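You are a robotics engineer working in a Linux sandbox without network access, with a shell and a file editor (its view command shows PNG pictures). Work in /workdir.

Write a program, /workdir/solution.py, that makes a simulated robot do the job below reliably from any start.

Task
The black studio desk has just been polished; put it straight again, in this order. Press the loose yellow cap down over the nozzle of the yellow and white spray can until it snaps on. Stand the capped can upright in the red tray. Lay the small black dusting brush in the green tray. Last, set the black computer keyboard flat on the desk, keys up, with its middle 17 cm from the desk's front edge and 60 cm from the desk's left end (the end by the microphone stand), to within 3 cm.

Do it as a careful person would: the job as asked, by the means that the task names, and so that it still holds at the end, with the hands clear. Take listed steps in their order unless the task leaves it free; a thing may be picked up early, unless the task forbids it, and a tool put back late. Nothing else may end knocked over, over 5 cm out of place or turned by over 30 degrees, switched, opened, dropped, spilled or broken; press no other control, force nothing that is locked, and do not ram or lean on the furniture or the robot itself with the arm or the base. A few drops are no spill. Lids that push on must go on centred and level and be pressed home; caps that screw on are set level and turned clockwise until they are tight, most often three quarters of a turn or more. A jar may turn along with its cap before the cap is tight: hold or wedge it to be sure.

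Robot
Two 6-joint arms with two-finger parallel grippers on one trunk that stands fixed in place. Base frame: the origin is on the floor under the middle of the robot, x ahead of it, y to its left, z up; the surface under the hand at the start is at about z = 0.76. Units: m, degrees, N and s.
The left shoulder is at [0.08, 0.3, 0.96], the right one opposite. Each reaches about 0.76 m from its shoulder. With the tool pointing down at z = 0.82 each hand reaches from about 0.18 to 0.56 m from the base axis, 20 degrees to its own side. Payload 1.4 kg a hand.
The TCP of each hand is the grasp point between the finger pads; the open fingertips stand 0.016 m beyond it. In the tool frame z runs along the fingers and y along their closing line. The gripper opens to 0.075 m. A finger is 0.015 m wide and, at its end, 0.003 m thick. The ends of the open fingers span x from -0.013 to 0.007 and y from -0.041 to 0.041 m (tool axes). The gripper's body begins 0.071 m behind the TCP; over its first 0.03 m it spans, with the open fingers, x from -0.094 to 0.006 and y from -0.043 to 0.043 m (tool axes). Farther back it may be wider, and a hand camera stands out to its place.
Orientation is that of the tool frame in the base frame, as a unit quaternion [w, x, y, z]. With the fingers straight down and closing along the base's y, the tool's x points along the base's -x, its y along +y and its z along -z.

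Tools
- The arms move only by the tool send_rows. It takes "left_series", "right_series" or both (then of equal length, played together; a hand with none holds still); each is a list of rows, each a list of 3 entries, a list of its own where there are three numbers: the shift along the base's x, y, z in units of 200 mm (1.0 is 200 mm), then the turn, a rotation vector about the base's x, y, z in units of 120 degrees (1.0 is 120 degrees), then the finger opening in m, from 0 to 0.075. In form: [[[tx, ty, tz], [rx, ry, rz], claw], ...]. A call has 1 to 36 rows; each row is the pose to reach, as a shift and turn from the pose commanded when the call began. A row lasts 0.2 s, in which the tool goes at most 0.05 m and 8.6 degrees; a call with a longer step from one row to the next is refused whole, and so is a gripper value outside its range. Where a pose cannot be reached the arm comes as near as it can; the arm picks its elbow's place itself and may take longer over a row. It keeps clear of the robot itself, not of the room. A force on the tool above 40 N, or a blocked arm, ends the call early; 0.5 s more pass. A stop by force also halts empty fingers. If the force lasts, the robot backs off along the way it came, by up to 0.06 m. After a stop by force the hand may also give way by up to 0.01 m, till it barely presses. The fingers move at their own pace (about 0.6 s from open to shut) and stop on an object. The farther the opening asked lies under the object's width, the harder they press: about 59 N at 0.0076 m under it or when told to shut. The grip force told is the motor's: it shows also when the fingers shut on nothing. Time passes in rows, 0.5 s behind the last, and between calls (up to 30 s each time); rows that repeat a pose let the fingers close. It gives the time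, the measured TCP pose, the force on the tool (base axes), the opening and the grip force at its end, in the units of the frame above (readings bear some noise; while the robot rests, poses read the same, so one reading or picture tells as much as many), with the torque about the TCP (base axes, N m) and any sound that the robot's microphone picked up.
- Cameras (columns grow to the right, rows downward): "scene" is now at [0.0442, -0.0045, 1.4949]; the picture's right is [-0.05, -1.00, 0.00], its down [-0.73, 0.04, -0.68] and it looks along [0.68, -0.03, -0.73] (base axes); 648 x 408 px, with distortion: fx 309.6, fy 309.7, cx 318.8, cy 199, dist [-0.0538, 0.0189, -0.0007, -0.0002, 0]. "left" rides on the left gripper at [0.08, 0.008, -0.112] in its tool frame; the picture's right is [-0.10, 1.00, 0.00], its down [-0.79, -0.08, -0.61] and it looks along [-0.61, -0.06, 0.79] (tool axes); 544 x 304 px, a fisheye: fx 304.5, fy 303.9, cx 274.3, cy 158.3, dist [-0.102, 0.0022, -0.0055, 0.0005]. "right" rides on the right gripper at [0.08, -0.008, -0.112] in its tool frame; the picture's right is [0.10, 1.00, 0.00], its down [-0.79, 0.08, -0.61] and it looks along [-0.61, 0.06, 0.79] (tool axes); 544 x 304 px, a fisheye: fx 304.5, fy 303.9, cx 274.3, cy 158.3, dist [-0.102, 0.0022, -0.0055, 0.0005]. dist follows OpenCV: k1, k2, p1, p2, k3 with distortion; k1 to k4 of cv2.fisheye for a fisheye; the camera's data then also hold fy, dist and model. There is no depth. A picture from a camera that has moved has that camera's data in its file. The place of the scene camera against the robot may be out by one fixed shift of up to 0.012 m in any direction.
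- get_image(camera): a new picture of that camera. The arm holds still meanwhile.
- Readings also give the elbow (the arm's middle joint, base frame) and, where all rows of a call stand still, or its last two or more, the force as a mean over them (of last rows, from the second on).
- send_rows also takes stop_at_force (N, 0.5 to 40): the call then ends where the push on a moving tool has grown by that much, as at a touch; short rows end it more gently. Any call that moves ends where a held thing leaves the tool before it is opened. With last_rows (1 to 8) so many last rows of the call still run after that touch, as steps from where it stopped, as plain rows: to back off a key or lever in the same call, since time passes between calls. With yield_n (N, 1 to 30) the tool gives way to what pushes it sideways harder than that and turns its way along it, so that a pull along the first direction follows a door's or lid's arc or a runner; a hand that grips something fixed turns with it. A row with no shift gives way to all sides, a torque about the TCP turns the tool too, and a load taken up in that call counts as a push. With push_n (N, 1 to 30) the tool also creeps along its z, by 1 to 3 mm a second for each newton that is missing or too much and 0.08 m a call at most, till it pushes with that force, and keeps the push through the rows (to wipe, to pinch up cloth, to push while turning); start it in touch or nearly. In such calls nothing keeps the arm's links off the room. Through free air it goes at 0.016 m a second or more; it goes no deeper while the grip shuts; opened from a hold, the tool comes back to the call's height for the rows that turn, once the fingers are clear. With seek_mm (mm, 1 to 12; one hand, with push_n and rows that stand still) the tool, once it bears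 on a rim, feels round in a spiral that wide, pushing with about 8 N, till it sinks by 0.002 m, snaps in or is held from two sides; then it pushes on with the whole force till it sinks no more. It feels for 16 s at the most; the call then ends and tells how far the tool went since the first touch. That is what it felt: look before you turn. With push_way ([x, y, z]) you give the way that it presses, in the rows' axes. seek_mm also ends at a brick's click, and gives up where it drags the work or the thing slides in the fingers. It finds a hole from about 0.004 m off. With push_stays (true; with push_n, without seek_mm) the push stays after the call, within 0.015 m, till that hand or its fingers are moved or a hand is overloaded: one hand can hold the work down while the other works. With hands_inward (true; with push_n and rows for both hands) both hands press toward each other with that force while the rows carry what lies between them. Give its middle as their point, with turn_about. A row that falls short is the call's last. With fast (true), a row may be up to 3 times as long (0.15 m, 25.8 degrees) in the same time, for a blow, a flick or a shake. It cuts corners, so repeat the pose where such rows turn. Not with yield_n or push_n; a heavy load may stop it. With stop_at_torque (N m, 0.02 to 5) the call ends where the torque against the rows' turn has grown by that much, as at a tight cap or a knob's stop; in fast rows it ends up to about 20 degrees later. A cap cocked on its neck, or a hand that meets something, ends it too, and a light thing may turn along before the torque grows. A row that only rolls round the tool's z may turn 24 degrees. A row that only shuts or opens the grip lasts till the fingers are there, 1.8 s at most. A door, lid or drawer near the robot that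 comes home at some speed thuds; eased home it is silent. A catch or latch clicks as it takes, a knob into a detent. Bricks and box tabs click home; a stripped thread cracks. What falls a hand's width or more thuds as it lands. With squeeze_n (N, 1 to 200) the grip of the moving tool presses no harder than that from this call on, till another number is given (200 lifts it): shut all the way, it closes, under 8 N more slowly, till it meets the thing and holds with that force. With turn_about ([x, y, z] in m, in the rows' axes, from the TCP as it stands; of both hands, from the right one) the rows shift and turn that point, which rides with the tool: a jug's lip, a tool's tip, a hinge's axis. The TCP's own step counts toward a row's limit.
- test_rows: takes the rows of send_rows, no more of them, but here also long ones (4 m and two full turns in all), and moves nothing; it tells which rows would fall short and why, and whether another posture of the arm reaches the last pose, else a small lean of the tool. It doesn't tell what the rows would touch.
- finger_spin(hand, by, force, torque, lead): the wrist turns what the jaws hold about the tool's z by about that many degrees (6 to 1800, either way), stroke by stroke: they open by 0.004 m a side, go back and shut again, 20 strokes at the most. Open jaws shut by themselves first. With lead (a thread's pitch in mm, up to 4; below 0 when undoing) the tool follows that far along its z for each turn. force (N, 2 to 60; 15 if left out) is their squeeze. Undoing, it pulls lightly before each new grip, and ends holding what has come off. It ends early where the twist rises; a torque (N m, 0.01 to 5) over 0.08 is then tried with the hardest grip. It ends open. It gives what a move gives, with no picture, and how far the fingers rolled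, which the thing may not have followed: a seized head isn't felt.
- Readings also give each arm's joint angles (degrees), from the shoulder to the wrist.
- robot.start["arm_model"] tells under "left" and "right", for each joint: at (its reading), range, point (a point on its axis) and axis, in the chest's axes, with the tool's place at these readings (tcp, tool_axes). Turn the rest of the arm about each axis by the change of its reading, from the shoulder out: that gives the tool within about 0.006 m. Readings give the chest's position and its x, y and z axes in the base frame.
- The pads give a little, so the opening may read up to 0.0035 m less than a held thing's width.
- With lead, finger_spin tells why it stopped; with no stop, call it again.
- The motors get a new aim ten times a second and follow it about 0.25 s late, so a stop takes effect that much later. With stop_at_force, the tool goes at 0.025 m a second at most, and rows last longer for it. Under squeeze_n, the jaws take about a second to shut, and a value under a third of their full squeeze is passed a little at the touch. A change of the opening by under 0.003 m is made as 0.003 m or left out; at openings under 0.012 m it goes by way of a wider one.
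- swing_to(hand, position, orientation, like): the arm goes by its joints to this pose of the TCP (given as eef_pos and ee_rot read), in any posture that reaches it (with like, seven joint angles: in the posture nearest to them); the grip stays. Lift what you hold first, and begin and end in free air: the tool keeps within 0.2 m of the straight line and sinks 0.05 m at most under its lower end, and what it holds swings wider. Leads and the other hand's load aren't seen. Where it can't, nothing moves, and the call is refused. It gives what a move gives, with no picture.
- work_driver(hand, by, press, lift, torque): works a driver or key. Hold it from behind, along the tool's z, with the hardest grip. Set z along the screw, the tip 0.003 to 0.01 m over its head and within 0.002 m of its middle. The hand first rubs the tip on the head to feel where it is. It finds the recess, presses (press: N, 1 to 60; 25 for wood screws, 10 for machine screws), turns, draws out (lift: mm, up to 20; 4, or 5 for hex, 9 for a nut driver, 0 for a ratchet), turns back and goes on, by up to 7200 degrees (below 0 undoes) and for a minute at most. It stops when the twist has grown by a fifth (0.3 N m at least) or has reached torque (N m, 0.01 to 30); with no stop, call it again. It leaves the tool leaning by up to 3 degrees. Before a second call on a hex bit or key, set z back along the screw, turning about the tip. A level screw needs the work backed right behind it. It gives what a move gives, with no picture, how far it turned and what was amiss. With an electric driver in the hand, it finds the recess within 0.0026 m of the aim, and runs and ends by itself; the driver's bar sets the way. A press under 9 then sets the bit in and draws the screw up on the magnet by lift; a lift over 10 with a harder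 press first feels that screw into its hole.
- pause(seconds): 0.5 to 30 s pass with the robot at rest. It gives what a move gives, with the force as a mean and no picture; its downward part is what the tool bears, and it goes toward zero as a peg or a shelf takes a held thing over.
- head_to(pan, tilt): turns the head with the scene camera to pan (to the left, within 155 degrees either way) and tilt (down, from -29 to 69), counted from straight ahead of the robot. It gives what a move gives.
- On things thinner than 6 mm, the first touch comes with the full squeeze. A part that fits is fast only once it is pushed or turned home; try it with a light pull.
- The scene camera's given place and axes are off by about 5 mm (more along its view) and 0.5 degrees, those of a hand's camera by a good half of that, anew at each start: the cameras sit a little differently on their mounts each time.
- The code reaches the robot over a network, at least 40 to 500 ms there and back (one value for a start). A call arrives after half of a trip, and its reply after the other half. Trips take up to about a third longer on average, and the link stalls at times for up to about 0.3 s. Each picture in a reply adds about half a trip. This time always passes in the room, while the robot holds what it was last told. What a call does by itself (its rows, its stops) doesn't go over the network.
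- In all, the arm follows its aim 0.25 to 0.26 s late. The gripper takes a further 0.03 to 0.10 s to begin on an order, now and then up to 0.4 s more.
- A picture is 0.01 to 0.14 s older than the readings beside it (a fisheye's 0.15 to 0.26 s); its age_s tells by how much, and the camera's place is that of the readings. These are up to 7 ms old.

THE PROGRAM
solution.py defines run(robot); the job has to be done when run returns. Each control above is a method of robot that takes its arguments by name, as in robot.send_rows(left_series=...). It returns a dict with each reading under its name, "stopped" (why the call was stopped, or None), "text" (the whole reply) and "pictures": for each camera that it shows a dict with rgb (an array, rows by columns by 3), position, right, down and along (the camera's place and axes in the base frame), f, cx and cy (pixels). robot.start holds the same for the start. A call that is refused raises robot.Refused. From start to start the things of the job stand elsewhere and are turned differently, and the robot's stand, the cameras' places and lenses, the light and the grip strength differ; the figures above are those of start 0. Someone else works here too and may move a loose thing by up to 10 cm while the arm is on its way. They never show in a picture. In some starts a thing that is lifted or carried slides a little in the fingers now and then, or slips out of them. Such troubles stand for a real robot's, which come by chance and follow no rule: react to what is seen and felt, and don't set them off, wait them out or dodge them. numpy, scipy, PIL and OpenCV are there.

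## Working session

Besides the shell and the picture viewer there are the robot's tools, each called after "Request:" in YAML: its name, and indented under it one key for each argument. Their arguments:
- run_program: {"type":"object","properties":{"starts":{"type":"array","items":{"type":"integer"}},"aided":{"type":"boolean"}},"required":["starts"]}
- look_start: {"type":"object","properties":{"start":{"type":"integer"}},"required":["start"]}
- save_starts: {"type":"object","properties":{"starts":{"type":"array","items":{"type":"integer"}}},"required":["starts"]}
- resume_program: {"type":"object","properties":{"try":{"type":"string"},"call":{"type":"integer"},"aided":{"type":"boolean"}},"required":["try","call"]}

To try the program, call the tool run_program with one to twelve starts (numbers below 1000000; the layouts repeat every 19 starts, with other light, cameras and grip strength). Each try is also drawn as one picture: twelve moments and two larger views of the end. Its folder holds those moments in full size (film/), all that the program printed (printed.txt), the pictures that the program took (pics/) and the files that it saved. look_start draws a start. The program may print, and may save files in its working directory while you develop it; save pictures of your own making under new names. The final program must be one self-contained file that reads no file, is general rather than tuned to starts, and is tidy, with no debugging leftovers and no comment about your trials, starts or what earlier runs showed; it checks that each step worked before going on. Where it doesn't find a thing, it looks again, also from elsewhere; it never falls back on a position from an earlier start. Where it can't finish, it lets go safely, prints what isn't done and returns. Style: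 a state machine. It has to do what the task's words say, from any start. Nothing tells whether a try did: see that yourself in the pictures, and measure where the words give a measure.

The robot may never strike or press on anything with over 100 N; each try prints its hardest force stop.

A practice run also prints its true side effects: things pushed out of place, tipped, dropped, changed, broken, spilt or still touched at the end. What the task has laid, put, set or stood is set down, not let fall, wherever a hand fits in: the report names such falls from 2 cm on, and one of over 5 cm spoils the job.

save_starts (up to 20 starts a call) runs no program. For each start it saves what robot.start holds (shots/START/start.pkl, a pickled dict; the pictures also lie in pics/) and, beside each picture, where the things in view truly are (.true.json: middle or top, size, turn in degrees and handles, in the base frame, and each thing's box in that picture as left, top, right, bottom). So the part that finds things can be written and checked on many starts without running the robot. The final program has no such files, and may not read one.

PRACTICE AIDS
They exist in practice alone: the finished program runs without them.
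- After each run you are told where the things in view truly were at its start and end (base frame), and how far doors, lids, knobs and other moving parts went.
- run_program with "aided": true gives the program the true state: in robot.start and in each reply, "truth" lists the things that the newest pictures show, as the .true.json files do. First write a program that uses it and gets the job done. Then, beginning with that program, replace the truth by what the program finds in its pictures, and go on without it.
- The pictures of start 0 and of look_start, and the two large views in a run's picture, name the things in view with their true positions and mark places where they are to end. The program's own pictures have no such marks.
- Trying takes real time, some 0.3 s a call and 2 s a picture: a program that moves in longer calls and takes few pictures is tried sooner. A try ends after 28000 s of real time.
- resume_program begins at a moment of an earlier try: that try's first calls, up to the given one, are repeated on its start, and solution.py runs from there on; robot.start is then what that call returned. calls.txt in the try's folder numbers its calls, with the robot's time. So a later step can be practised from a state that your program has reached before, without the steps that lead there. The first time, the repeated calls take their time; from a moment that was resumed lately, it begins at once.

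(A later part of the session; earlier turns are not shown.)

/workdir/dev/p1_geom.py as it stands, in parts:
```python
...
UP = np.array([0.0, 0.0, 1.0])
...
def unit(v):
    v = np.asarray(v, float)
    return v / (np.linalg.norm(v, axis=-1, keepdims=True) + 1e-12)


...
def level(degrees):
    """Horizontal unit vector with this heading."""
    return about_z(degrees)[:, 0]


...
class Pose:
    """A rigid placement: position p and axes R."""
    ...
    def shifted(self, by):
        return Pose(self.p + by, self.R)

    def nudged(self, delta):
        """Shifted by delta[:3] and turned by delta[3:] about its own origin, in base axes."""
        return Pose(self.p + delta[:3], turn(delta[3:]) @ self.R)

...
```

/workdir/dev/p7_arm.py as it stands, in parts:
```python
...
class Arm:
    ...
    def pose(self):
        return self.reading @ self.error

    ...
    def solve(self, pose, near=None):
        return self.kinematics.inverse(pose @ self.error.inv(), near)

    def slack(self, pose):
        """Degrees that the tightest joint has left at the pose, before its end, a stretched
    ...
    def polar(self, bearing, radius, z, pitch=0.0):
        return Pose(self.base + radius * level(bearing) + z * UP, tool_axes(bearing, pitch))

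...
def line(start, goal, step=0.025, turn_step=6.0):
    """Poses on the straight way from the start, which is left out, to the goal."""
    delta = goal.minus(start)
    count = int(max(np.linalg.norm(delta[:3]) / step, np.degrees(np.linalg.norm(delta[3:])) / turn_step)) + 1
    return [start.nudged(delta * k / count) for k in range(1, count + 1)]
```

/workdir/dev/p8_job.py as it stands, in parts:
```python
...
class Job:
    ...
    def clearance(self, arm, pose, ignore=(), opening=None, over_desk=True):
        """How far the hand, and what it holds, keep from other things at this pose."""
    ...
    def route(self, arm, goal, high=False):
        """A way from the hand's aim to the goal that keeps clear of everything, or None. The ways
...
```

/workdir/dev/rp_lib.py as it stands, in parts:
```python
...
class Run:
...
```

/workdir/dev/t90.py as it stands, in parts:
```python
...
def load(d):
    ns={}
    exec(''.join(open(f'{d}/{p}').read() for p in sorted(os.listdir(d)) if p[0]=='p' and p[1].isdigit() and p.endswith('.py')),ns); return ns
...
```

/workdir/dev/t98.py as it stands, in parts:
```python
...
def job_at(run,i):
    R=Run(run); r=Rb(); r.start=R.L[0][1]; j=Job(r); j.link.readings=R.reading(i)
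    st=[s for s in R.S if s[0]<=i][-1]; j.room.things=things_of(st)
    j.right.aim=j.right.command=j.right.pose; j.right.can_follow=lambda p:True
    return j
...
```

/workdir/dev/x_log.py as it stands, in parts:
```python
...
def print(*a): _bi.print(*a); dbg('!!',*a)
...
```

```bash
cd /workdir/dev && cat p7_arm.py p5_body.py; cat t98.py; cat x_log.py x_dbg.py
```

```text
# ---------------------------------------------------------------- the robot

STIFFNESS = np.array([80.0, 80.0, 80.0, 10.0, 10.0, 10.0])  # of the joints, N m per radian
FRICTION = np.array([0.1, 0.48, 0.33, 0.2, 0.14, 0.15])  # degrees by which the joints trail, as a first guess
MOST_DRIFT = np.array([1.5, 3.0, 3.0, 3.0, 2.0, 2.0])  # degrees that may be made up for in free air
OPEN = 0.075


class Link:
    """The robot's controls and its newest readings."""

    def __init__(self, robot):
        self.robot = robot
        self.readings = robot.start
        self.heard_snap = False

    def call(self, control, **arguments):
        try:
            reply = getattr(self.robot, control)(**arguments)
        except self.robot.Refused as refusal:
            raise Trouble(f"{control} was refused: {refusal}") from refusal
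        if "left_eef_pos" in reply:
            self.readings = reply
        self.heard_snap |= any(row.startswith("heard") and "snap" in row for row in reply["text"].splitlines())
        return reply

    def picture(self, camera):
        return self.call("get_image", camera=camera)["pictures"][camera]


class Arm:
    """One arm. Poses are true ones: `error` leads from the tool as read to the tool as seen.
    The joints are soft, so commands lead the wanted angles by `drift`, by the friction in each
    joint's `way`, and by what it takes to exert `force`."""

    def __init__(self, link, side):
        start = link.readings
        self.link, self.side = link, side
        self.kinematics = Kinematics(start["arm_model"][side], np.array(start["chest position"]))
        self.base = self.kinematics.points[0] * [1, 1, 0]
        self.mount = self.reading.inv() @ lens_pose(start["pictures"][side])
        self.error, self.usual_error = Pose(), None
        self.command = self.aim = self.reading
        self.claw = OPEN
        self.drift, self.way, self.force = np.zeros(6), np.zeros(6), np.zeros(3)
        self.friction = FRICTION.copy()

    def read(self, name):
        return self.link.readings[f"{self.side}_{name}"]

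    @property
    def reading(self):
        w, x, y, z = self.read("ee_rot")
        return Pose(self.read("eef_pos"), Rotation.from_quat([x, y, z, w]).as_matrix())

    @property
    def pose(self):
        return self.reading @ self.error

    @property
    def joints(self):
        return np.array(self.read("joint angles"))[self.kinematics.keep]

    @property
    def width(self):
        return self.read("grip_width")

    def solve(self, pose, near=None):
        return self.kinematics.inverse(pose @ self.error.inv(), near)

    def slack(self, pose):
        """Degrees that the tightest joint has left at the pose, before its end, a stretched
        elbow or the hand's camera meeting the upper arm; negative if out of reach."""
        q = self.solve(pose)
        if q is None:
            return -1.0
        low, high = self.kinematics.range.T
        gap = off_segment(pose.apply(HAND_CAMERA), *self.kinematics.forward(q)[1][1:3]) - 0.055
        return float(min((q - low).min(), (high - q).min(), (q[2] - 12) / 2, 168 - q[2], np.degrees(gap / 0.15)))

    def raised(self, pose, z, drawn_in=0.0):
        """The pose at no less than this height, drawn toward the arm's base till it is in reach."""
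        pose, inward = pose.shifted(max(z - pose.p[2], 0.0) * UP), -level(self.bearing(pose.p))
        spare = max(np.hypot(*(pose.p - self.base)[:2]) - 0.26, 0.0)
        for shift in np.arange(min(drawn_in, spare), spare, 0.015):
            if self.slack(pose.shifted(shift * inward)) > 2:
                return pose.shifted(shift * inward)
        return pose.shifted(spare * inward)

    def eased(self, pose, share):
        """The pose turned by this share of the way to fingers down, where the wrist has most slack."""
        return pose.nudged(share * Pose(pose.p, tool_axes(self.bearing(pose.p), 15)).minus(pose))

    def polar(self, bearing, radius, z, pitch=0.0):
        return Pose(self.base + radius * level(bearing) + z * UP, tool_axes(bearing, pitch))

    def bearing(self, point):
        return heading(point - self.base)

    def wrist(self, pose):
        """The wrist's frame with the tool at this pose. It hinges in the arm's upright plane."""
        centre = pose.apply(WRIST_CENTRE)
        hinge = level(self.bearing(centre) + 90)
        x = unit(np.cross(hinge, pose.R[:, 2]))
        return Pose(centre, np.c_[x, hinge, np.cross(x, hinge)])

    def sweep(self, start, goal, step=7.0):
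        """Poses on the way between two poses that is straight in the joints; None if there is none."""
        a, b = self.solve(start), self.solve(goal)
        if a is None or b is None:
            return None
        count = int(np.abs(b - a).max() / step) + 1
        return [self.kinematics.forward(q)[0] @ self.error for q in np.linspace(a, b, count + 1)[1:-1]] + [goal]

    def give(self, jacobian, force):
        """The angles by which the joints give while the tool exerts this force."""
        return np.degrees(jacobian[:3].T @ force / STIFFNESS)

    def commands(self, poses, force):
        """What to command so that the tool passes the poses while its force changes to `force`."""
        q, commands = self.joints, []
        for pose, exerted in zip(poses, np.linspace(self.force, force, len(poses) + 1)[1:]):
            wanted = self.solve(pose, q)
            if wanted is None:
                raise Trouble(f"the {self.side} arm cannot reach")
            self.way = np.where(np.abs(wanted - q) > 0.07, np.sign(wanted - q), self.way)
            q = wanted
            tool, _, jacobian = self.kinematics.forward(q)
            lead = self.drift + self.way * self.friction + self.give(jacobian, exerted)
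            commands.append((pose @ self.error.inv()).nudged(self.kinematics.forward(q + lead)[0].minus(tool)))
        return commands

    def rows(self, commands):
        rows, spin = [], np.zeros(3)
        for command in commands:
            shift, nearest = np.split(command.minus(self.command), 2)
            other_way = nearest - 2 * np.pi * unit(nearest)
            spin = other_way if np.linalg.norm(other_way - spin) < np.linalg.norm(nearest - spin) else nearest
            rows.append([(shift / 0.2).tolist(), (np.degrees(spin) / 120).tolist(), self.claw])
        return {self.side + "_series": rows}

    def can_follow(self, poses):
        """Asks the robot, which knows its own body, whether the poses are in reach."""
        poses = poses[::-(len(poses) // 36 + 1)][::-1]
        try:
            reply = self.link.call("test_rows", **self.rows([pose @ self.error.inv() for pose in poses]))
        except Trouble:
            return False
        return "fall short" not in reply["text"]

    def send(self, commands, **options):
        """Plays commands, in steps that a row can take."""
        steps = []
        for command in commands:
            steps += line(steps[-1] if steps else self.command, command, 0.048, 8.3)
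        for first in range(0, len(steps), 36):
            batch = steps[first:first + 36]
            reply = self.link.call("send_rows", **self.rows(batch), **options)
            self.command = batch[-1]
            if reply["stopped"] or "out of reach" in reply["text"]:
                self.link.call("pause", seconds=1.0)
                self.command = self.reading
            elif "leant on" not in reply["text"]:
                continue
            self.aim, self.drift, self.force = self.pose, np.zeros(6), np.zeros(3)
            raise Trouble(f"the {self.side} arm was hindered: {reply['stopped'] or 'by its reach or by a touch'}")

    def follow(self, poses, force=None, free=True):
        """Moves through the poses. In free air, what is missed at the end is made up for from then on."""
        force = self.force if force is None else np.array(force, float)
        way, joints = self.way, self.joints
        commands = self.commands(poses, force)
        self.aim, self.force = poses[-1], force
        self.send(commands + commands[-1:])
        if free:
            short = self.in_joints(self.missed)
            turned_back = (way * self.way < 0) & (np.abs(self.joints - joints).max() < 5)
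            friction = np.clip(self.friction + 0.4 * short * self.way * turned_back, 0.5 * FRICTION, 1.7 * FRICTION)
            drift = self.drift + 0.9 * short - (friction - self.friction) * self.way
            self.drift, self.friction = np.clip(drift, -MOST_DRIFT, MOST_DRIFT), friction

    @property
    def missed(self):
        return self.aim.minus(self.pose)

    @property
    def strain(self):
        """Degrees by which the wrist is bent away from its command."""
        return float(np.degrees(np.linalg.norm(self.command.minus(self.reading)[3:])))

    def in_joints(self, delta):
        jacobian = self.kinematics.forward(self.joints)[2]
        return np.degrees(np.linalg.solve(jacobian.T @ jacobian + 1e-5 * np.eye(6), jacobian.T @ delta))

    def move(self, goal, step=0.025, **how):
        self.follow(line(self.aim, goal, step), **how)

    def settle(self, goal, within=0.0015, step=0.02, force=None):
        """Moves to the goal in free air, and on until the readings show it there."""
        drifts = []
        for _ in range(5):
            drifts.append(self.drift)
            self.move(goal, step, force=force)
            if np.linalg.norm(self.missed * [1, 1, 0.6, 0.1, 0.1, 0.1]) < within:
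                return
            if self.missed[2] < -0.014:
                break
        if np.linalg.norm(self.missed[:3]) > 0.006:
            self.aim, self.drift = self.pose, drifts[0]
            raise Trouble(f"the {self.side} hand is held up")
        if np.abs(self.drift - drifts[1]).max() > 1.0:  # what no lead makes up for is a touch, not drift
            self.drift = drifts[1]

    def bear_on(self, way, sticks=False):
        """In touch with something: returns the force along `way` that would undo the present lag,
        and makes up for the part of the miss that this force does not explain. Where the touch
        sticks, a small miss to the side is let be, as making up for it would only press sideways."""
        jacobian = self.kinematics.forward(self.joints)[2]
        per_newton = jacobian @ np.radians(self.give(jacobian, way))
        lacking = (self.missed[:3] @ way) / (per_newton[:3] @ way)
        unexplained = self.missed - lacking * per_newton
        if sticks:
            aside = self.missed[:3] - (self.missed[:3] @ way) * way
            unexplained[:3] = aside - np.clip(aside, -0.0015, 0.0015)
        self.drift = self.drift + 0.6 * self.in_joints(unexplained)
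        return lacking

    def grip(self, opening, rows=5, **options):
        self.claw = opening
        self.send([self.command] * rows, **options)

    def view(self):
        """A picture of the hand's camera, placed by what is known of the hand's error."""
        view = View(self.link.picture(self.side), self.mount)
        view.pose = view.told @ self.error
        view.prior = view.told @ (self.usual_error or Pose())
        view.spread = spread(0.004, 0.003, 1.2, 1.2) if self.usual_error else spread(0.005, 0.005, 4.0, 4.0)
        for solid in finger_solids(self.width) + [PALM]:
            view.paint_hull(view.free, view.pose.apply(solid), 0, 6)
        return view

    def learn(self, view):
        error = view.told.inv() @ view.pose
        self.aim, self.error = self.aim @ self.error.inv() @ error, error
        usual = self.usual_error or error
        self.usual_error = usual.nudged(0.25 * error.minus(usual))

    def solids(self):
        return ([self.pose.apply(solid) for solid in hand_solids(self.width)]
                + [self.wrist(self.pose).apply(solid) for solid in WRIST]
                + link_solids(self.kinematics.forward(self.joints)[1]))


class Head:
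    """The scene camera. For each direction, `errors` lead from its pose as told to its pose as fitted."""

    def __init__(self, link, arms):
        self.link, self.arms = link, arms
        self.errors, self.direction = {}, None

    def view(self, direction):
        if direction != self.direction:
            self.link.call("head_to", pan=direction[0], tilt=direction[1])
            self.direction = direction
        view = View(self.link.picture("scene"))
        view.pose = view.prior = view.told @ self.errors.get(direction, Pose())
        view.spread = spread(0.002, 0.002, 0.15, 0.15) if direction in self.errors else spread(0.012, 0.008, 0.7, 0.6)
        for arm in self.arms:
            for solid in arm.solids():
                view.paint_hull(view.free, solid, 0, 3)
        return view

    def learn(self, view):
        self.errors[self.direction] = view.told.inv() @ view.pose


def line(start, goal, step=0.025, turn_step=6.0):
    """Poses on the straight way from the start, which is left out, to the goal."""
    delta = goal.minus(start)
    count = int(max(np.linalg.norm(delta[:3]) / step, np.degrees(np.linalg.norm(delta[3:])) / turn_step)) + 1
    return [start.nudged(delta * k / count) for k in range(1, count + 1)]


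# ---------------------------------------------------------------- the robot's own shape

FINGER = [(0.016, -0.013, 0.003), (-0.012, -0.026, 0.008), (-0.031, -0.046, 0.014),
          (-0.050, -0.094, 0.023), (-0.071, -0.094, 0.025)]  # sections: z, least x, thickness
PALM = block((-0.094, 0.009), (-0.045, 0.045), (-0.101, -0.061))
ROLL_MOTOR = block((-0.075, -0.013), (-0.031, 0.031), (-0.2, -0.101))
BRACKET = block((-0.013, 0.07), (-0.014, 0.014), (-0.136, -0.118))
HAND_CAMERA = block((0.066, 0.102), (-0.024, 0.024), (-0.138, -0.1))
WRIST_CENTRE = np.array([-0.044, 0.0, -0.166])  # in the tool's frame
WRIST = [block((-0.091, -0.031), (-0.031, 0.031), (-0.07, 0.031)),  # in the wrist's frame: its motor
         block((-0.036, 0.036), (-0.045, 0.045), (-0.114, -0.04))]  # and its hinge
WRIST_SKIN = np.vstack([skin(solid) for solid in WRIST])


def finger_solids(opening):
    sections = [block((x, 0.007), (opening / 2, opening / 2 + thick), (z,)) for z, x, thick in FINGER]
    return [np.vstack(pair) * [1, side, 1] for side in (-1, 1) for pair in zip(sections, sections[1:])]


def hand_solids(opening):
    return finger_solids(opening) + [PALM, ROLL_MOTOR, BRACKET, HAND_CAMERA]


@functools.lru_cache(maxsize=None)
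def hand_skin(opening):
    return np.vstack([skin(solid) for solid in hand_solids(opening)])


def link_solids(joints):
    """Hulls round an arm's links, from the places of its joints."""
    ball = lathe([(0.035, -0.055), (0.065, 0.0), (0.035, 0.055)], 8)
    lifted = [0.6 * joints[2] + 0.4 * joints[3] + 0.045 * UP + ball]
    return ([np.vstack([a + ball, b + ball]) for a, b in zip(joints[:2], joints[1:3])]
            + [np.vstack([joints[2] + ball, joints[3] + 0.75 * ball] + lifted),
               np.vstack([joints[3] + 0.7 * ball, joints[4] + 0.7 * ball])])
from rp_lib import *
exec(open('p7_arm.py').read()); exec(open('p8_job.py').read())
class Rb: pass
def job_at(run,i):
    R=Run(run); r=Rb(); r.start=R.L[0][1]; j=Job(r); j.link.readings=R.reading(i)
    st=[s for s in R.S if s[0]<=i][-1]; j.room.things=things_of(st)
    j.right.aim=j.right.command=j.right.pose; j.right.can_follow=lambda p:True
    return j
if __name__=='__main__':
  for run,i in (('043_start22',74),('043_start31',76),('043_start0',77)):
    j=job_at(run,i); arm=j.right; j.cap_has_fallen=True; j.room['cap'].shape=SHAPES['fallen cap']; arm.claw=0
    print(run,arm.base,{n:(t.pose.p[:2]*1000).round() for n,t in j.room.things.items()})
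    for pitch in (-35,-25,-15):
        j.hold=Hold('cap',Pose(0.028*UP,tool_axes(0,pitch)).inv(),0.052,j.room['cap'].pose)
        cnt=collections.Counter(); 
        spots = j.room["desk"].pose.apply(lattice(np.arange(0.06, 0.25, 0.03), np.arange(-1.22, -0.8, 0.04), 0))
        for spot,off in itertools.product(spots,range(-90,91,30)):
            p=j.carrying(spot,arm.bearing(spot)+off)
            if min(arm.slack(p@Pose([0,0,-b])) for b in (0.05,0))>0:
                cnt[off,'r']+=1
                if j.clearance(arm,p,opening=OPEN,over_desk=False)>0.012: cnt[off,'c']+=1
        print(pitch,{o:(cnt[o,'r'],cnt[o,'c']) for o in range(-90,91,30)})
    j.hold=Hold('cap',Pose(0.028*UP,tool_axes(0,-35)).inv(),0.052,j.room['cap'].pose)
    o=sorted(j.free_spots(),key=lambda o:o[0]); print(len(o),[j.route(arm,x[1][0]) is not None for x in o[:20]],[round(arm.slack(x[1][0]),1) for x in o[:20]])


import pickle as _pk, builtins as _bi, traceback as _tb
np.set_printoptions(precision=4, suppress=True, linewidth=200)
_out=open('log.txt','w')
def dbg(*a): _bi.print(*a,file=_out,flush=True)
def print(*a): _bi.print(*a); dbg('!!',*a)
def pr(d): return np.r_[d[:3]*1000,np.degrees(d[3:])].round(1)
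LOG=[]
_call=Link.call
def _logged(self,control,**kw):
    if not LOG: LOG.append(('start',self.robot.start))
    r=_call(self,control,**kw); LOG.append((control,r))
    if 'heard' in r['text'] or r.get('stopped'): dbg('   **',len(LOG)-1,r.get('stopped') or '',[l for l in r['text'].split('\n') if 'heard' in l])
    return r
Link.call=_logged
_follow=Arm.follow
MOVES=[]
def _f(self,poses,force=None,free=True):
    q0=self.joints
    try: return _follow(self,poses,force,free)
    finally:
        MOVES.append(dict(i=len(LOG)-1,side=self.side,free=free,n=len(poses),q0=q0,q=self.joints,lag=self.in_joints(self.command.minus(self.reading)),short=self.in_joints(self.missed),way=self.way,friction=self.friction,force=self.force,width=self.width))
        r=LOG[-1][1]
        extra=[l for l in r['text'].split('\n') if not l.startswith(('left_','right_','chest','head','time_s','stop')) and 'joints allow' not in l and 'heard' not in l]
        dbg(' ',len(LOG)-1,self.side[0],(self.pose.p*1000).round().astype(int),'miss',pr(self.missed),*(['F',self.force.round(1)] if self.force.any() else []),*(['ft',self.read('ft_force'),'lag',pr(np.r_[np.linalg.norm(self.command.minus(self.reading)[:3]),0,0,np.linalg.norm(self.command.minus(self.reading)[3:])])[[0,3]]] if np.linalg.norm(self.force)>3.5 else []),'w%.1f'%(self.width*1000),*extra)
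Arm.follow=_f
def save(): _pk.dump(LOG,open('log.pkl','wb')); _pk.dump(MOVES,open('moves.pkl','wb'))
_look=Job.look
STATE=[]
def _dump(self,views,tag):
    STATE.append((len(LOG)-1,tag,[(v.pose.p,v.pose.R) for v in views],{n:(type(t.shape).__name__+(str(t.shape.roll) if type(t.shape) is Brush else str(t.shape.is_round) if type(t.shape) is TurnedCap else ''),t.pose.p,t.pose.R) for n,t in self.room.things.items()}))
def _lk(self):
    views=_look(self); room=self.room; out=''
    for n in room.small:
        t=room[n]
        if max(t.in_sight(v) for v in views)<0.1 and n!=self.held: continue
        out+=f" {n[:3]}{'' if room.shows(n,views) else '!' if room.lacks(n,views) else '?'} {(t.pose.p*1000).round().astype(int)} {t.support(views[0]):.1f}/{t.support(views[1]):.1f}"+(f" tilt {t.pose.tilt:.1f}" if n==self.held else '')
    dbg('   L',len(LOG)-1,'err',pr(self.right.error.minus(Pose())),out,'inhand '+str((self.hold.pose.p*1000).round(1)) if self.held else '')
    _dump(self,views,'look'); return views
Job.look=_lk
def _wrap(name):
    f=getattr(Job,name)
    def g(self):
        dbg('==',name,len(LOG),'t',self.link.readings['time_s']); r=f(self)
        if name=='survey':
            dbg('   S',{n:(*(t.pose.p[:2]*1000).round().astype(int).tolist(),round(t.pose.yaw)) for n,t in self.room.things.items()},'off',self.keyboard_off()[:2] if 'keyboard' in self.room else None,'spare %.4f %.4f'%(self.spare_in('red tray','can'),self.spare_in('green tray','brush')))
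        return r
    setattr(Job,name,g)
for _n in 'survey fetch_can take_cap inspect_cap turn_cap bring_cap seat_cap press_cap take_can lift_can stand_can take_brush lay_brush shift_keyboard back_off put_down finish give_up'.split(): _wrap(_n)
def run(robot):
    try: Job(robot).run()
    except Exception:
        dbg(_tb.format_exc()); raise
    finally:
        save(); _pk.dump(STATE,open('state.pkl','wb'))
_lift=Job.lift
def _lf(self,height):
    h=self.hold; r=_lift(self,height); dbg('   slide %.1f'%(h.slide*1000),h.name,r); return r
Job.lift=_lf
```

```bash
cd /workdir/dev && sed -n 272,286p p8_job.py; cat > t114.py <<'E'
from t98 import *
j=job_at('048_start100',46); arm=j.right
print({n:(t.pose.p*1000).round() for n,t in j.room.things.items()})
# can pose after release
j.room['can'].pose=Pose([0.325,-0.251,0.76])
st=[s for s in Run('048_start100').S if s[0]<=46][-1]
print(arm.pose.p,arm.joints,arm.slack(arm.pose),j.clearance(arm,arm.pose), arm.kinematics.range.T)
print(arm.pose.R)
for b in (0,0.02,0.04,0.06,0.08):
    p=arm.pose@Pose([0,0,-b]); print(b,arm.slack(p),j.clearance(arm,p),arm.solve(p))
for up in (0.02,0.04,0.06,0.08):
    p=arm.pose.shifted(up*UP); print('up',up,arm.slack(p),j.clearance(arm,p),arm.solve(p))
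print(j.route(arm,arm.polar(-30,0.3,1.0),True))
E
python t114.py; ls /workdir/runs/048_start100 /workdir/runs/048_start100/film
```

```text
    def step_clear(self, arm):
        """A short step to where the hand has most room, and its joints most slack."""
        least, options = min(self.clearance(arm, arm.aim), 0.01) - 0.003, []
        for way, rise in itertools.product(range(0, 360, 45), (0.2, 1.0)):
            path = line(arm.aim, arm.aim.shifted(0.04 * unit(level(way) + rise * UP)), 0.012)
            room, slack = np.array([min(self.clearance(arm, pose), 0.06) for pose in path]), arm.slack(path[-1])
            if room.min() > least and slack > 0:
                options.append((-(room / np.arange(1, len(path) + 1)).sum() - 0.002 * min(slack, 20), path))
        for _, path in sorted(options, key=lambda option: option[0]):
            if arm.can_follow(path):
                arm.follow(path)
                return

    def park(self, arm):
{'keyboard': array([396., 416., 760.]), 'desk': array([243., 853., 760.]), 'can': array([ 327., -243.,  796.]), 'cap': array([349., -47., 760.]), 'red tray': array([ 480., -177.,  760.]), 'green tray': array([ 428., -296.,  760.]), 'brush': array([ 329., -138.,  760.])}
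[ 0.2933 -0.2554  0.9598] [  8.6 -44.6 147.5  28.6  87.    0.7] -0.7048519018694842 0.010289705378020576 [[-148.  -88.    2.  -88.    2. -118.]
 [ 173.  118.  175.   88.  178.  118.]]
[[-0.6562 -0.1792  0.733 ]
 [-0.0861  0.9828  0.1632]
 [-0.7496  0.044  -0.6604]]
0 -0.7048519018694842 0.010289705378020576 [  8.6408 -44.8678 147.6621  28.5656  87.0501   0.7766]
0.02 -3.097740613784531 0.022519632897879942 [  8.2142 -48.9093 145.5826  34.7298  86.7443   0.4883]
0.04 -2.8334611768121483 0.03911819350253689 [  7.6308 -52.4574 143.1631  40.7183  86.3039   0.102 ]
0.06 -3.2507516835195833 0.05713631435586417 [  6.8736 -55.4107 140.3978  46.4677  85.7322  -0.3994]
0.08 -2.510534071563964 0.07585711867863086 [  5.851  -57.7893 137.3198  51.9742  84.9611  -1.0773]
up 0.02 2.4090062025501355 0.016982675711634292 [  8.6626 -44.5118 143.0231  32.8478  87.0669   0.7906]
up 0.04 7.209710614886702 0.031335427461741096 [  8.6868 -43.7908 138.2609  36.8892  87.0856   0.8061]
up 0.06 12.181729229991182 0.04975345971983791 [  8.7123 -42.7752 133.3719  40.7603  87.1043   0.8231]
up 0.08 16.928481316307156 0.0690572551871057 [  8.7419 -41.4974 128.3403  44.5116  87.1259   0.8427]
[<lib.Pose object at 0x7f526c7ee8d0>, <lib.Pose object at 0x7f526c7eec30>, <lib.Pose object at 0x7f526c7ee750>, <lib.Pose object at 0x7f526c7efad0>, <lib.Pose object at 0x7f526c7ed730>, <lib.Pose object at 0x7f526c7eda90>, <lib.Pose object at 0x7f526c7efd70>, <lib.Pose object at 0x7f526c7ee6f0>, <lib.Pose object at 0x7f526c7ee2d0>, <lib.Pose object at 0x7f526c7efe90>, <lib.Pose object at 0x7f526c7ee030>, <lib.Pose object at 0x7f526c7ee870>]
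/workdir/runs/048_start100:
calls.txt
film
film.png
log.pkl
log.txt
moves.pkl
pics
printed.txt
solution.py
state.pkl

/workdir/runs/048_start100/film:
00_0s.png
01_13s.png
02_13s.png
03_24s.png
04_31s.png
05_31s.png
06_38s.png
07_44s.png
08_51s.png
09_56s.png
10_62s.png
11_68s.png
```

```bash
cd /workdir/dev && tail -8 /workdir/runs/048_start100/calls.txt; cat > t114.py <<'E'
from t98 import *
j=job_at('048_start100',46); arm=j.right
arm.error=Pose().nudged(np.r_[np.array([6.5,1.5,14])/1000,np.radians([1,4.4,-2.6])])
j.room['can'].pose=Pose([0.329,-0.2435,0.76])
arm.aim=arm.pose.nudged(np.r_[np.array([-6.9,-1.4,-5.4])/1000,np.radians([-0.3,2.5,0.2])])
for nm,P in (('pose',arm.pose),('aim',arm.aim)):
  print(nm,P.p,arm.slack(P),j.clearance(arm,P))
  for up in (0.02,0.04,0.06,0.08):
    p=P.shifted(up*UP); print('up',up,arm.slack(p),j.clearance(arm,p),arm.solve(p))
print(j.route(arm,arm.polar(-30,0.3,1.0),True) is not None)
for way, rise in itertools.product(range(0, 360, 45), (0.2, 1.0,9)):
    path = line(arm.aim, arm.aim.shifted(0.04 * unit(level(way) + rise * UP)), 0.012)
    print(way,rise,[round(j.clearance(arm,p)*1000,1) for p in path],round(arm.slack(path[-1]),1))
E
python t114.py; python - <<'E'
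import pickle
L=pickle.load(open('/workdir/runs/048_start100/log.pkl','rb'))
print(L[46][1]['text'])
E
```

```text
39 57.7 s send_rows
40 59.0 s send_rows
41 60.3 s send_rows
42 61.5 s send_rows
43 63.0 s send_rows
44 64.2 s send_rows
45 66.1 s send_rows
46 68.0 s send_rows
pose [ 0.299  -0.2522  0.9457] 2.1818706711718017 0.008673831977712567
up 0.02 4.957093537753188 0.010967960508395791 [  8.6626 -44.5118 143.0231  32.8478  87.0669   0.7906]
up 0.04 9.444016568415817 0.020832633479888098 [  8.6868 -43.7908 138.2609  36.8892  87.0856   0.8061]
up 0.06 14.474596450641219 0.03753242930738537 [  8.7123 -42.7752 133.3719  40.7603  87.1043   0.8231]
up 0.08 19.20536771327166 0.05642134243103755 [  8.7419 -41.4974 128.3403  44.5116  87.1259   0.8427]
aim [ 0.2921 -0.2536  0.9403] 0.5702975724894034 0.011488709550586496
up 0.02 3.754811191422719 0.011690090580204036 [  8.2953 -43.8668 142.5535  35.2093  86.602    0.4582]
up 0.04 8.475600534862684 0.02149978795795823 [  8.3178 -43.1645 137.7918  39.2685  86.6187   0.4734]
up 0.06 13.278069545188275 0.03519353229557697 [  8.3407 -42.1651 132.8995  43.1598  86.6351   0.4893]
up 0.08 17.87968787320672 0.05284392267480019 [  8.367  -40.9029 127.8625  46.9321  86.6535   0.5076]
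True
0 0.2 [6.3, 3.3, 1.4, -0.7] 14.1
0 1.0 [7.5, 4.6, 3.0, 2.0] 13.4
0 9 [10.8, 10.4, 13.9, 18.7] 9.4
45 0.2 [8.1, 1.4, -4.0, -9.5] 11.4
45 1.0 [10.2, 4.9, 0.9, -1.8] 11.5
45 9 [11.6, 12.0, 16.0, 21.1] 9.2
90 0.2 [6.4, -2.8, -11.5, -12.8] 2.8
90 1.0 [9.1, 2.3, -1.1, 1.4] 5.7
90 9 [12.4, 13.4, 16.8, 21.2] 8.3
135 0.2 [11.6, 9.3, 9.5, 12.3] -7.2
135 1.0 [12.6, 10.3, 9.7, 13.9] -0.1
135 9 [12.6, 13.8, 18.3, 23.2] 7.5
180 0.2 [18.2, 23.9, 29.9, 36.9] -9.4
180 1.0 [16.2, 21.0, 25.0, 30.9] -1.6
180 9 [12.2, 13.1, 18.0, 24.2] 7.3
225 0.2 [11.6, 14.1, 18.6, 24.5] -9.8
225 1.0 [11.3, 12.4, 15.1, 20.8] -1.7
225 9 [11.4, 11.5, 16.0, 21.8] 7.2
270 0.2 [4.4, -0.9, -3.3, -2.1] -2.4
270 1.0 [6.2, 1.8, 2.8, 6.2] 2.6
270 9 [10.6, 10.0, 13.9, 19.3] 7.8
315 0.2 [1.8, -7.9, -15.4, -18.9] 7.6
315 1.0 [4.5, -2.5, -4.2, -2.9] 8.8
315 9 [10.4, 9.5, 13.1, 18.0] 8.7
time_s: 68.0
left_eef_pos: [0.059, 0.5575, 1.0013]
left_ee_rot: [0.0, 0.711, -0.703, -0.001]
left_ft_force: [-0.1, 1.5, 0.7]
left_ft_torque: [-0.01, 0.03, 0.03]
left_grip_width: 0.075
left_grasp_force: 0.0
left_joint angles: [-90.2, 6.4, 0.0, 93.0, 80.5, 90.1, 0.3]
left_elbow: [0.06, 0.3491, 1.222]
right_eef_pos: [0.2933, -0.2554, 0.9598]
right_ee_rot: [0.408, -0.073, 0.908, 0.057]
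right_ft_force: [-0.2, 0.8, -2.3]
right_ft_torque: [0.01, -0.09, -0.03]
right_grip_width: 0.075
right_grasp_force: 0.0
right_joint angles: [8.6, -44.6, 0.0, 147.5, 28.6, 87.0, 0.7]
right_elbow: [-0.1039, -0.3251, 1.1481]
right joints allow a turn about the tool's z of: [130.0, -130.0]
chest position: [0.0, -0.0001, 0.9601]
chest axes: [[1.0, 0.0, 0.0], [0.0, 1.0, 0.0], [0.0, 0.0, 1.0]]
head pan, tilt: [-10.0, 54.9]
```

View /workdir/runs/048_start100/film/11_68s.png

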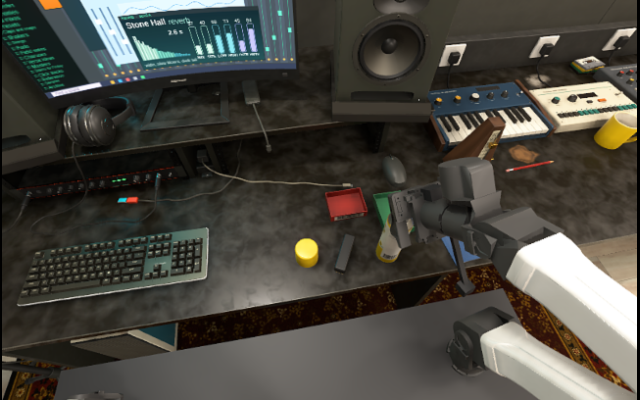

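```bash
cd /workdir/dev && cat p6_room.py; cat t41.py; cat rp_lib.py | head -60; ls /workdir/shots | head -50
```

```text
# ---------------------------------------------------------------- what is known of the room

EQUIPMENT = [Shape(block((0.39, 0.9), (-2.0, 0.3), (0, 0.8))),  # in the desk's frame: the shelf,
             Shape(block((0.22, 0.9), (-2.0, -1.35), (0, 0.21))),  # the instruments on the right,
             Shape(block((-0.1, 0.9), (0.03, 0.5), (-0.7, 0.8)))]  # the microphone stand
STAND = Shape(block((-0.3, 0.158), (-0.43, 0.43), (0, 0.857)))  # what the robot keeps free round its stand
LEVEL_SHIFTS = lattice(np.arange(-12, 13), np.arange(-12, 13), 0) * 0.001  # by which the brush is sought,
SLIDES = lattice(np.arange(-22, 23), (-1, 0, 1), np.arange(-22, 23)) * 0.0015  # and a held thing, in the tool's axes


class Trouble(Exception):
    """A step did not go as it should."""


class Room:
    """The desk and the job's things, by name, where the pictures last showed them."""

    def __init__(self):
        self.things, self.earlier = {}, {}

    def forget(self):
        self.earlier.update(self.things)
        self.things = {}

    def __getitem__(self, name):
        if name not in self.things:
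            raise Trouble(f"the {name} is not to be seen")
        return self.things[name]

    def __contains__(self, name):
        return name in self.things

    @property
    def small(self):
        return [name for name in self.things if name not in ("desk", "keyboard")]

    def match(self, name, shape, views, middle, reach, turn_range=90.0):
        """Searches the pictures, less the other things, for an upright shape within reach and
        turn_range of the pose `middle`; returns what is most like it."""
        yaws, matches = middle.yaw + np.arange(-turn_range, turn_range, shape.yaw_step), []
        beside_trays = shape.is_black and middle.p[2] < DESK_Z + Tray.floor / 2
        others = [thing for other, thing in self.things.items()
                  if other not in (name, "desk") and (beside_trays or not isinstance(thing.shape, Tray))]
        for view in views:
            mask = view.free.copy()
            for other in others:
                view.paint_hull(mask, other.pose.apply(other.shape.solid), 0, 1)
            matches.append(search(view, shape, mask, middle.p, reach, yaws))
        best = max(matches, key=lambda match: match.merit)
        return Thing(shape, best.pose, best.merit)

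    def keep(self, name, *matches):
        """Takes the best of the matches for the thing, or forgets it if none is good enough."""
        self.things.pop(name, None)
        best = max(matches, key=lambda thing: thing.merit)
        if best.merit >= best.shape.sure:
            self.things[name] = best
        return name in self

    def find(self, name, *how):
        return self.keep(name, self.match(name, *how))

    def find_tray(self, name, shape, views, *area):
        """Partly hidden, a tray may fit two ways round: then it counts as turned as it was before."""
        best = self.match(name, shape, views, *area)
        if name in self.earlier:
            as_before = self.match(name, shape, views, self.earlier[name].pose, 0.012, 10.0)
            best = as_before if as_before.merit > max(best.merit - 0.05, shape.sure) else best
        self.keep(name, best)

    def pick_by_outline(self, name, view, guesses, play):
        """Fits each guess, a shape and a rough pose, to a near view, and takes the best for the thing."""
        del self.things[name]
        others, view.spread, options = list(self.things.values()), FIXED, []
        for shape, pose in guesses:
            thing = Thing(shape, pose)
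            _, thing.pose = best_shift(view, shape, pose, sight_mask(view, thing, others), LEVEL_SHIFTS)
            thing.prior, thing.spread = thing.pose, play
            fit([view], [thing], others)
            options.append(thing)
        self.things[name] = max(options, key=lambda thing: thing.in_sight(view) * (thing.support(view) - 0.5))
        return self[name]

    def tell_how_brush_lies(self, view):
        """From a near view of a fallen brush's tufts, finds where its stock is."""
        tufts = self["brush"].pose
        guesses = [(shape, tufts @ Pose([0, -shape.tufts[:, 1].mean(), 0])) for shape in FALLEN_BRUSHES.values()]
        self.pick_by_outline("brush", view, guesses, spread(0.003, 0.0, 0.0, 4.0))

    def tell_how_cap_lies(self, view):
        """From a near view, finds whether a fallen cap stands or lies, and which way round."""
        place = self["cap"].pose
        guesses = [(CAP_ON_HEAD, place)] + [(CAP_ON_SIDE, Pose(place.p, about_z(yaw))) for yaw in range(0, 180, 20)]
        cap = self.pick_by_outline("cap", view, guesses, spread(0.008, 0.006, 0.0, 10.0))
        if cap.shape is CAP_ON_SIDE:
            facing = cap.pose @ Pose(R=about_z(180 * (cap.pose.local(view.lens.p)[0] < 0)))
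            end = facing @ Pose([Cap.height / 2, 0, Cap.radius], turn([0, np.pi / 2, 0]))
            cap.pose = facing @ Pose(R=about_z(180 * is_hollow(view, end)))
        elif not is_hollow(view, cap.pose.shifted(Cap.height * UP)):
            cap.shape = Cap()
        cap.pose.p[2] = DESK_Z

    def line_up(self, view):
        """Brings a hand's picture of unknown error roughly onto the coloured things."""
        coloured = [Thing(thing.shape, thing.pose) for thing in self.things.values() if not thing.shape.is_black]
        fit([view], coloured, reaches=(0.045, 0.032, 0.022, 0.015, 0.01, 0.006))

    def follow_slide(self, name, view):
        """Where a held thing's edges show plainly that it has slid or swung in the fingers, follows it."""
        thing = self[name]
        mask = sight_mask(view, thing, self.things.values())
        slides = SLIDES[np.linalg.norm(SLIDES, axis=1) < 0.034] @ view.pose.R.T
        stayed, _ = best_shift(view, thing.shape, thing.pose, mask, slides[np.linalg.norm(slides, axis=1) < 0.005])
        options = [(stayed + 8, thing.pose)]
        for pitch in (-14, -7, 0, 7, 14):
            swung = view.pose @ Pose(R=turn([0, np.radians(pitch), 0])) @ view.pose.inv() @ thing.pose
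            merit, pose = best_shift(view, thing.shape, swung, mask, slides[slides[:, 2] < 0.007])
            options.append((merit - 0.4 * abs(pitch), pose))
        _, thing.pose = max(options, key=lambda option: option[0])

    def refine(self, views, names, held=None, loose=0.0015):
        """Fits the cameras and the named things to the pictures. What is held rides with the last view."""
        for name in names:
            thing = self[name]
            thing.seen, thing.carrier = {}, views[-1] if name == held else None
            if thing.carrier:
                thing.prior, thing.spread = thing.carrier.pose.inv() @ thing.pose, thing.shape.play
            else:
                yaw = 0.0 if thing.shape.is_round else min(4.0, np.degrees(0.7 * loose / thing.shape.reach))
                thing.prior, thing.spread = thing.pose, spread(loose, 0.0, 0.0, yaw)
            if isinstance(thing.shape, Brush) and np.linalg.norm(views[-1].lens.p - thing.pose.p) < Brush.near:
                mask = sight_mask(views[-1], thing, self.things.values())
                _, thing.pose = best_shift(views[-1], thing.shape, thing.pose, mask, LEVEL_SHIFTS)
        fit(views, [self[name] for name in names], [thing for name, thing in self.things.items() if name not in names])

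    def shows(self, name, views):
        """Whether the pictures of the last fit show the thing where it is thought to be."""
        thing = self[name]
        return any(thing.in_sight(view) > 0.25 and thing.support(view) > thing.shape.enough for view in views)

    def lacks(self, name, views):
        """Whether they show its place plainly, and empty."""
        thing = self[name]
        return not self.shows(name, views) and any(thing.in_sight(view) > 0.8 and thing.support(view) < 0.4
                                                   for view in views)

    def clearance(self, points, ignore=()):
        """How far the points keep from the job's things, the desk's equipment and the robot's stand."""
        nearest = STAND.distance(points).min()
        for name, thing in self.things.items():
            for shape in () if name in ignore else EQUIPMENT if name == "desk" else [thing.shape]:
                nearest = min(nearest, shape.distance(thing.pose.local(points)).min())
        return float(nearest)
from lib import *
exec(open('p7_arm.py').read()); exec(open('p8_job.py').read())
class R: pass
def job_of(s):
    r=R(); r.start=pickle.load(open(f'/workdir/shots/{s}/start.pkl','rb')); j=Job(r)
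    T=json.load(open(glob.glob(f'/workdir/shots/{s}/pics/*scene*.true.json')[0]))['things']; t=true_things(T)
    c=t['corner']; t.setdefault('cap',on_desk(c.p[0]+.1,c.p[1]-.905))
    for k,n in dict(corner='desk',red='red tray',green='green tray',can='can',cap='cap',brush='brush',keyboard='keyboard').items():
        p=t[k]
        if k=='keyboard': p=Pose(p.p,about_z(p.yaw+90))
        j.room.things[n]=Thing(SHAPES[n],p)
    return j
if __name__=='__main__':
  for s in range(19):
    j=job_of(s); j.room.things.pop('cap'); j.room.things['can']=Thing(SHAPES['capped can'],j.room['red tray'].pose)
    o=j.brush_grasps(0.048); b=j.room['brush'].pose
    best={}
    for c,p in o:
        pitch=round(np.degrees(np.arccos(-p[2].R[2,2])),-1); best[pitch]=min(best.get(pitch,999),round(c-0.4*abs(pitch-10)))
    print(s,b.p[:2],round(wrap(b.yaw-j.right.bearing(b.p),180)),best)
from lib import *
SH={'LaidBrush':LaidBrush(),'FallenCap':FallenCap(),'TurnedCapTrue':CAP_ON_HEAD,'TurnedCapFalse':CAP_ON_SIDE,'Can':Can(),'CappedCan':CappedCan(),'Cap':Cap(),'Brush':UprightBrush(),'UprightBrush':UprightBrush(),'Tufts':Tufts(),'Brush90':Brush(90),'Brush-90':Brush(-90),'Brush180':Brush(180),'Keyboard':Keyboard(),'Desk':Desk()}
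def things_of(st):
    return {n:Thing(SH[k] if k!='Tray' else Tray(0.092,0.072,'red') if n[0]=='r' else Tray(0.112,0.072,'green'),Pose(p,R)) for n,(k,p,R) in st[3].items()}
class Run:
    def __init__(s,run):
        s.d=glob.glob(f'/workdir/runs/{run}*')[0]; s.L=pickle.load(open(s.d+'/log.pkl','rb')); s.S=pickle.load(open(s.d+'/state.pkl','rb'))
    def state(s,i): return [x for x in s.S if x[0]==i][0]
    def reading(s,i): return next(r for t,r in s.L[i::-1] if 'left_eef_pos' in r)
    def view(s,i):
        (c,p),=s.L[i][1]['pictures'].items(); st=s.L[0][1]
        v=View(p,Pose() if c=='scene' else tool_of(st,c).inv()@lens_pose(st['pictures'][c])); v.name=c; v.reading=s.reading(i); return v
    def views(s,st):
        idx=[k for k in range(1,st[0]+1) if s.L[k][0]=='get_image'][-len(st[2]):]
        vs=[s.view(k) for k in idx]
        for v,(p,R) in zip(vs,st[2]): v.pose=Pose(p,R); mask_robot(v,s.L)
        return vs
def sheet(ims,cols,path='/workdir/pics/a.png'):
    h=max(i.shape[0] for i in ims); w=max(i.shape[1] for i in ims); n=len(ims)
    out=np.zeros((h*((n+cols-1)//cols),w*cols,3),np.uint8)
    for k,i in enumerate(ims): out[k//cols*h:k//cols*h+i.shape[0],k%cols*w:k%cols*w+i.shape[1]]=i
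    cv2.imwrite(path,out[...,::-1])
0
1
10
11
12
13
14
15
16
17
18
2
3
4
5
6
7
8
9
```

```bash
cd /workdir/dev && cat p1_geom.py | sed -n 1,175p
```

```text
"""Puts the studio desk straight: caps the spray can, stands it in the red tray, lays the brush in
the green tray, and pushes the keyboard to its place.

Things are found by searching the pictures for their shapes, and measured by fitting the shapes'
edges. The same fit corrects the cameras, and with them the right hand's true pose. The right hand
does the fine work by sight; the left one pushes the keyboard. `Job` is the state machine.
Units are metres, degrees and newtons unless said otherwise.
"""
import collections
import contextlib
import functools
import itertools

import cv2
import numpy as np
from scipy.spatial.transform import Rotation

DESK_Z = 0.76
UP = np.array([0.0, 0.0, 1.0])


# ---------------------------------------------------------------- geometry

def unit(v):
    v = np.asarray(v, float)
    return v / (np.linalg.norm(v, axis=-1, keepdims=True) + 1e-12)


def turn(vector):
    """Rotation matrix of a rotation vector in radians."""
    return cv2.Rodrigues(np.asarray(vector, float))[0]


def turn_vector(matrix):
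    return Rotation.from_matrix(matrix).as_rotvec()


def about_z(degrees):
    return turn(UP * np.radians(degrees))


def turn_onto(a, b):
    """Shortest rotation that takes direction a to direction b."""
    a, b = unit(a), unit(b)
    axis = np.cross(a, b)
    return turn(unit(axis) * np.arctan2(np.linalg.norm(axis), a @ b))


def wrap(degrees, period=360.0):
    return (degrees + period / 2) % period - period / 2


def heading(v):
    return float(np.degrees(np.arctan2(v[1], v[0])))


def off_segment(points, a, b):
    """How near the points come to the straight piece from a to b."""
    share = np.clip((np.atleast_2d(points) - a) @ (b - a) / ((b - a) @ (b - a)), 0, 1)
    return float(np.linalg.norm(points - a - share[:, None] * (b - a), axis=1).min())


def level(degrees):
    """Horizontal unit vector with this heading."""
    return about_z(degrees)[:, 0]


def tool_axes(yaw, pitch=0.0):
    """Fingers down, then swung up by pitch toward the heading yaw."""
    return about_z(yaw) @ turn([0.0, -np.radians(pitch), 0.0]) @ np.diag([-1.0, 1.0, -1.0])


class Pose:
    """A rigid placement: position p and axes R."""

    def __init__(self, p=(0, 0, 0), R=None):
        self.p = np.array(p, float)
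        self.R = np.eye(3) if R is None else np.array(R, float)

    def __matmul__(self, other):
        return Pose(self.p + self.R @ other.p, self.R @ other.R)

    def inv(self):
        return Pose(-self.R.T @ self.p, self.R.T)

    def apply(self, points):
        return np.asarray(points, float) @ self.R.T + self.p

    def local(self, points):
        return (np.asarray(points, float) - self.p) @ self.R

    def shifted(self, by):
        return Pose(self.p + by, self.R)

    def nudged(self, delta):
        """Shifted by delta[:3] and turned by delta[3:] about its own origin, in base axes."""
        return Pose(self.p + delta[:3], turn(delta[3:]) @ self.R)

    def minus(self, other):
        return np.r_[self.p - other.p, turn_vector(self.R @ other.R.T)]

    @property
    def yaw(self):
        return heading(self.R[:, 0])

    @property
    def tilt(self):
        return float(np.degrees(np.arccos(np.clip(self.R[2, 2], -1, 1))))


def on_desk(x, y, yaw=0.0):
    return Pose([x, y, DESK_Z], about_z(yaw))


def block(x, y, z):
    """Corners of the box with these coordinate ranges."""
    return np.array([[a, b, c] for a in x for b in y for c in z], float)


def skin(corners, spacing=0.012):
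    """Points all over the faces of a solid with a box's eight corners."""
    corners = corners.reshape(2, 2, 2, 3)
    counts = [int(np.linalg.norm(np.diff(corners, axis=k), axis=-1).max() / spacing) + 2 for k in range(3)]
    a, b, c = [np.linspace([1, 0], [0, 1], n) for n in counts]
    outer = np.ones(counts, bool)
    outer[1:-1, 1:-1, 1:-1] = False
    return np.einsum("ia,jb,kc,abcd->ijkd", a, b, c, corners)[outer]


def lathe(profile, count=48):
    """Surface points of a solid of revolution, from (radius, height) pairs."""
    angle = np.linspace(0, 2 * np.pi, count, endpoint=False)
    return np.concatenate([np.c_[r * np.cos(angle), r * np.sin(angle), np.full(count, z)]
                           for r, z in profile])


class Kinematics:
    """One arm's joints, from the model that the robot tells at its start."""

    def __init__(self, model, chest):
        keep = np.linalg.norm(model["axis"], axis=1) > 0.5
        self.keep = keep
        self.rest = np.array(model["at"])[keep]
        self.range = np.array(model["range"])[keep]
        self.points = np.array(model["point"])[keep] + chest
        self.axes = unit(np.array(model["axis"])[keep])
        self.tool = Pose(np.array(model["tcp"]) + chest,
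                         Rotation.from_matrix(np.array(model["tool_axes"]).T).as_matrix())

    def forward(self, q):
        """The tool's pose, the joints' places and the Jacobian."""
        link, points, axes = Pose(), [], []
        for point, axis, angle in zip(self.points, self.axes, np.radians(q - self.rest)):
            points.append(link.apply(point))
            axes.append(link.R @ axis)
            R = turn(axis * angle)
            link = link @ Pose(point - R @ point, R)
        tool, points, axes = link @ self.tool, np.array(points), np.array(axes)
        return tool, points, np.vstack([np.cross(axes, tool.p - points).T, axes.T])

    def inverse(self, goal, q=None):
        """Joint angles that reach the pose, or None."""
        q = self.rest.copy() if q is None else np.array(q, float)
        weight = np.array([1, 1, 1, 0.2, 0.2, 0.2])
        for _ in range(40):
            tool, _, jacobian = self.forward(q)
            error = goal.minus(tool) * weight
            if np.linalg.norm(error) < 5e-4:
                return q
            jacobian = jacobian * weight[:, None]
            step = np.degrees(np.linalg.solve(jacobian.T @ jacobian + 1e-4 * np.eye(6), jacobian.T @ error))
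            q = np.clip(q + step * min(1.0, 25 / (np.abs(step).max() + 1e-9)), *self.range.T)
        return None
```

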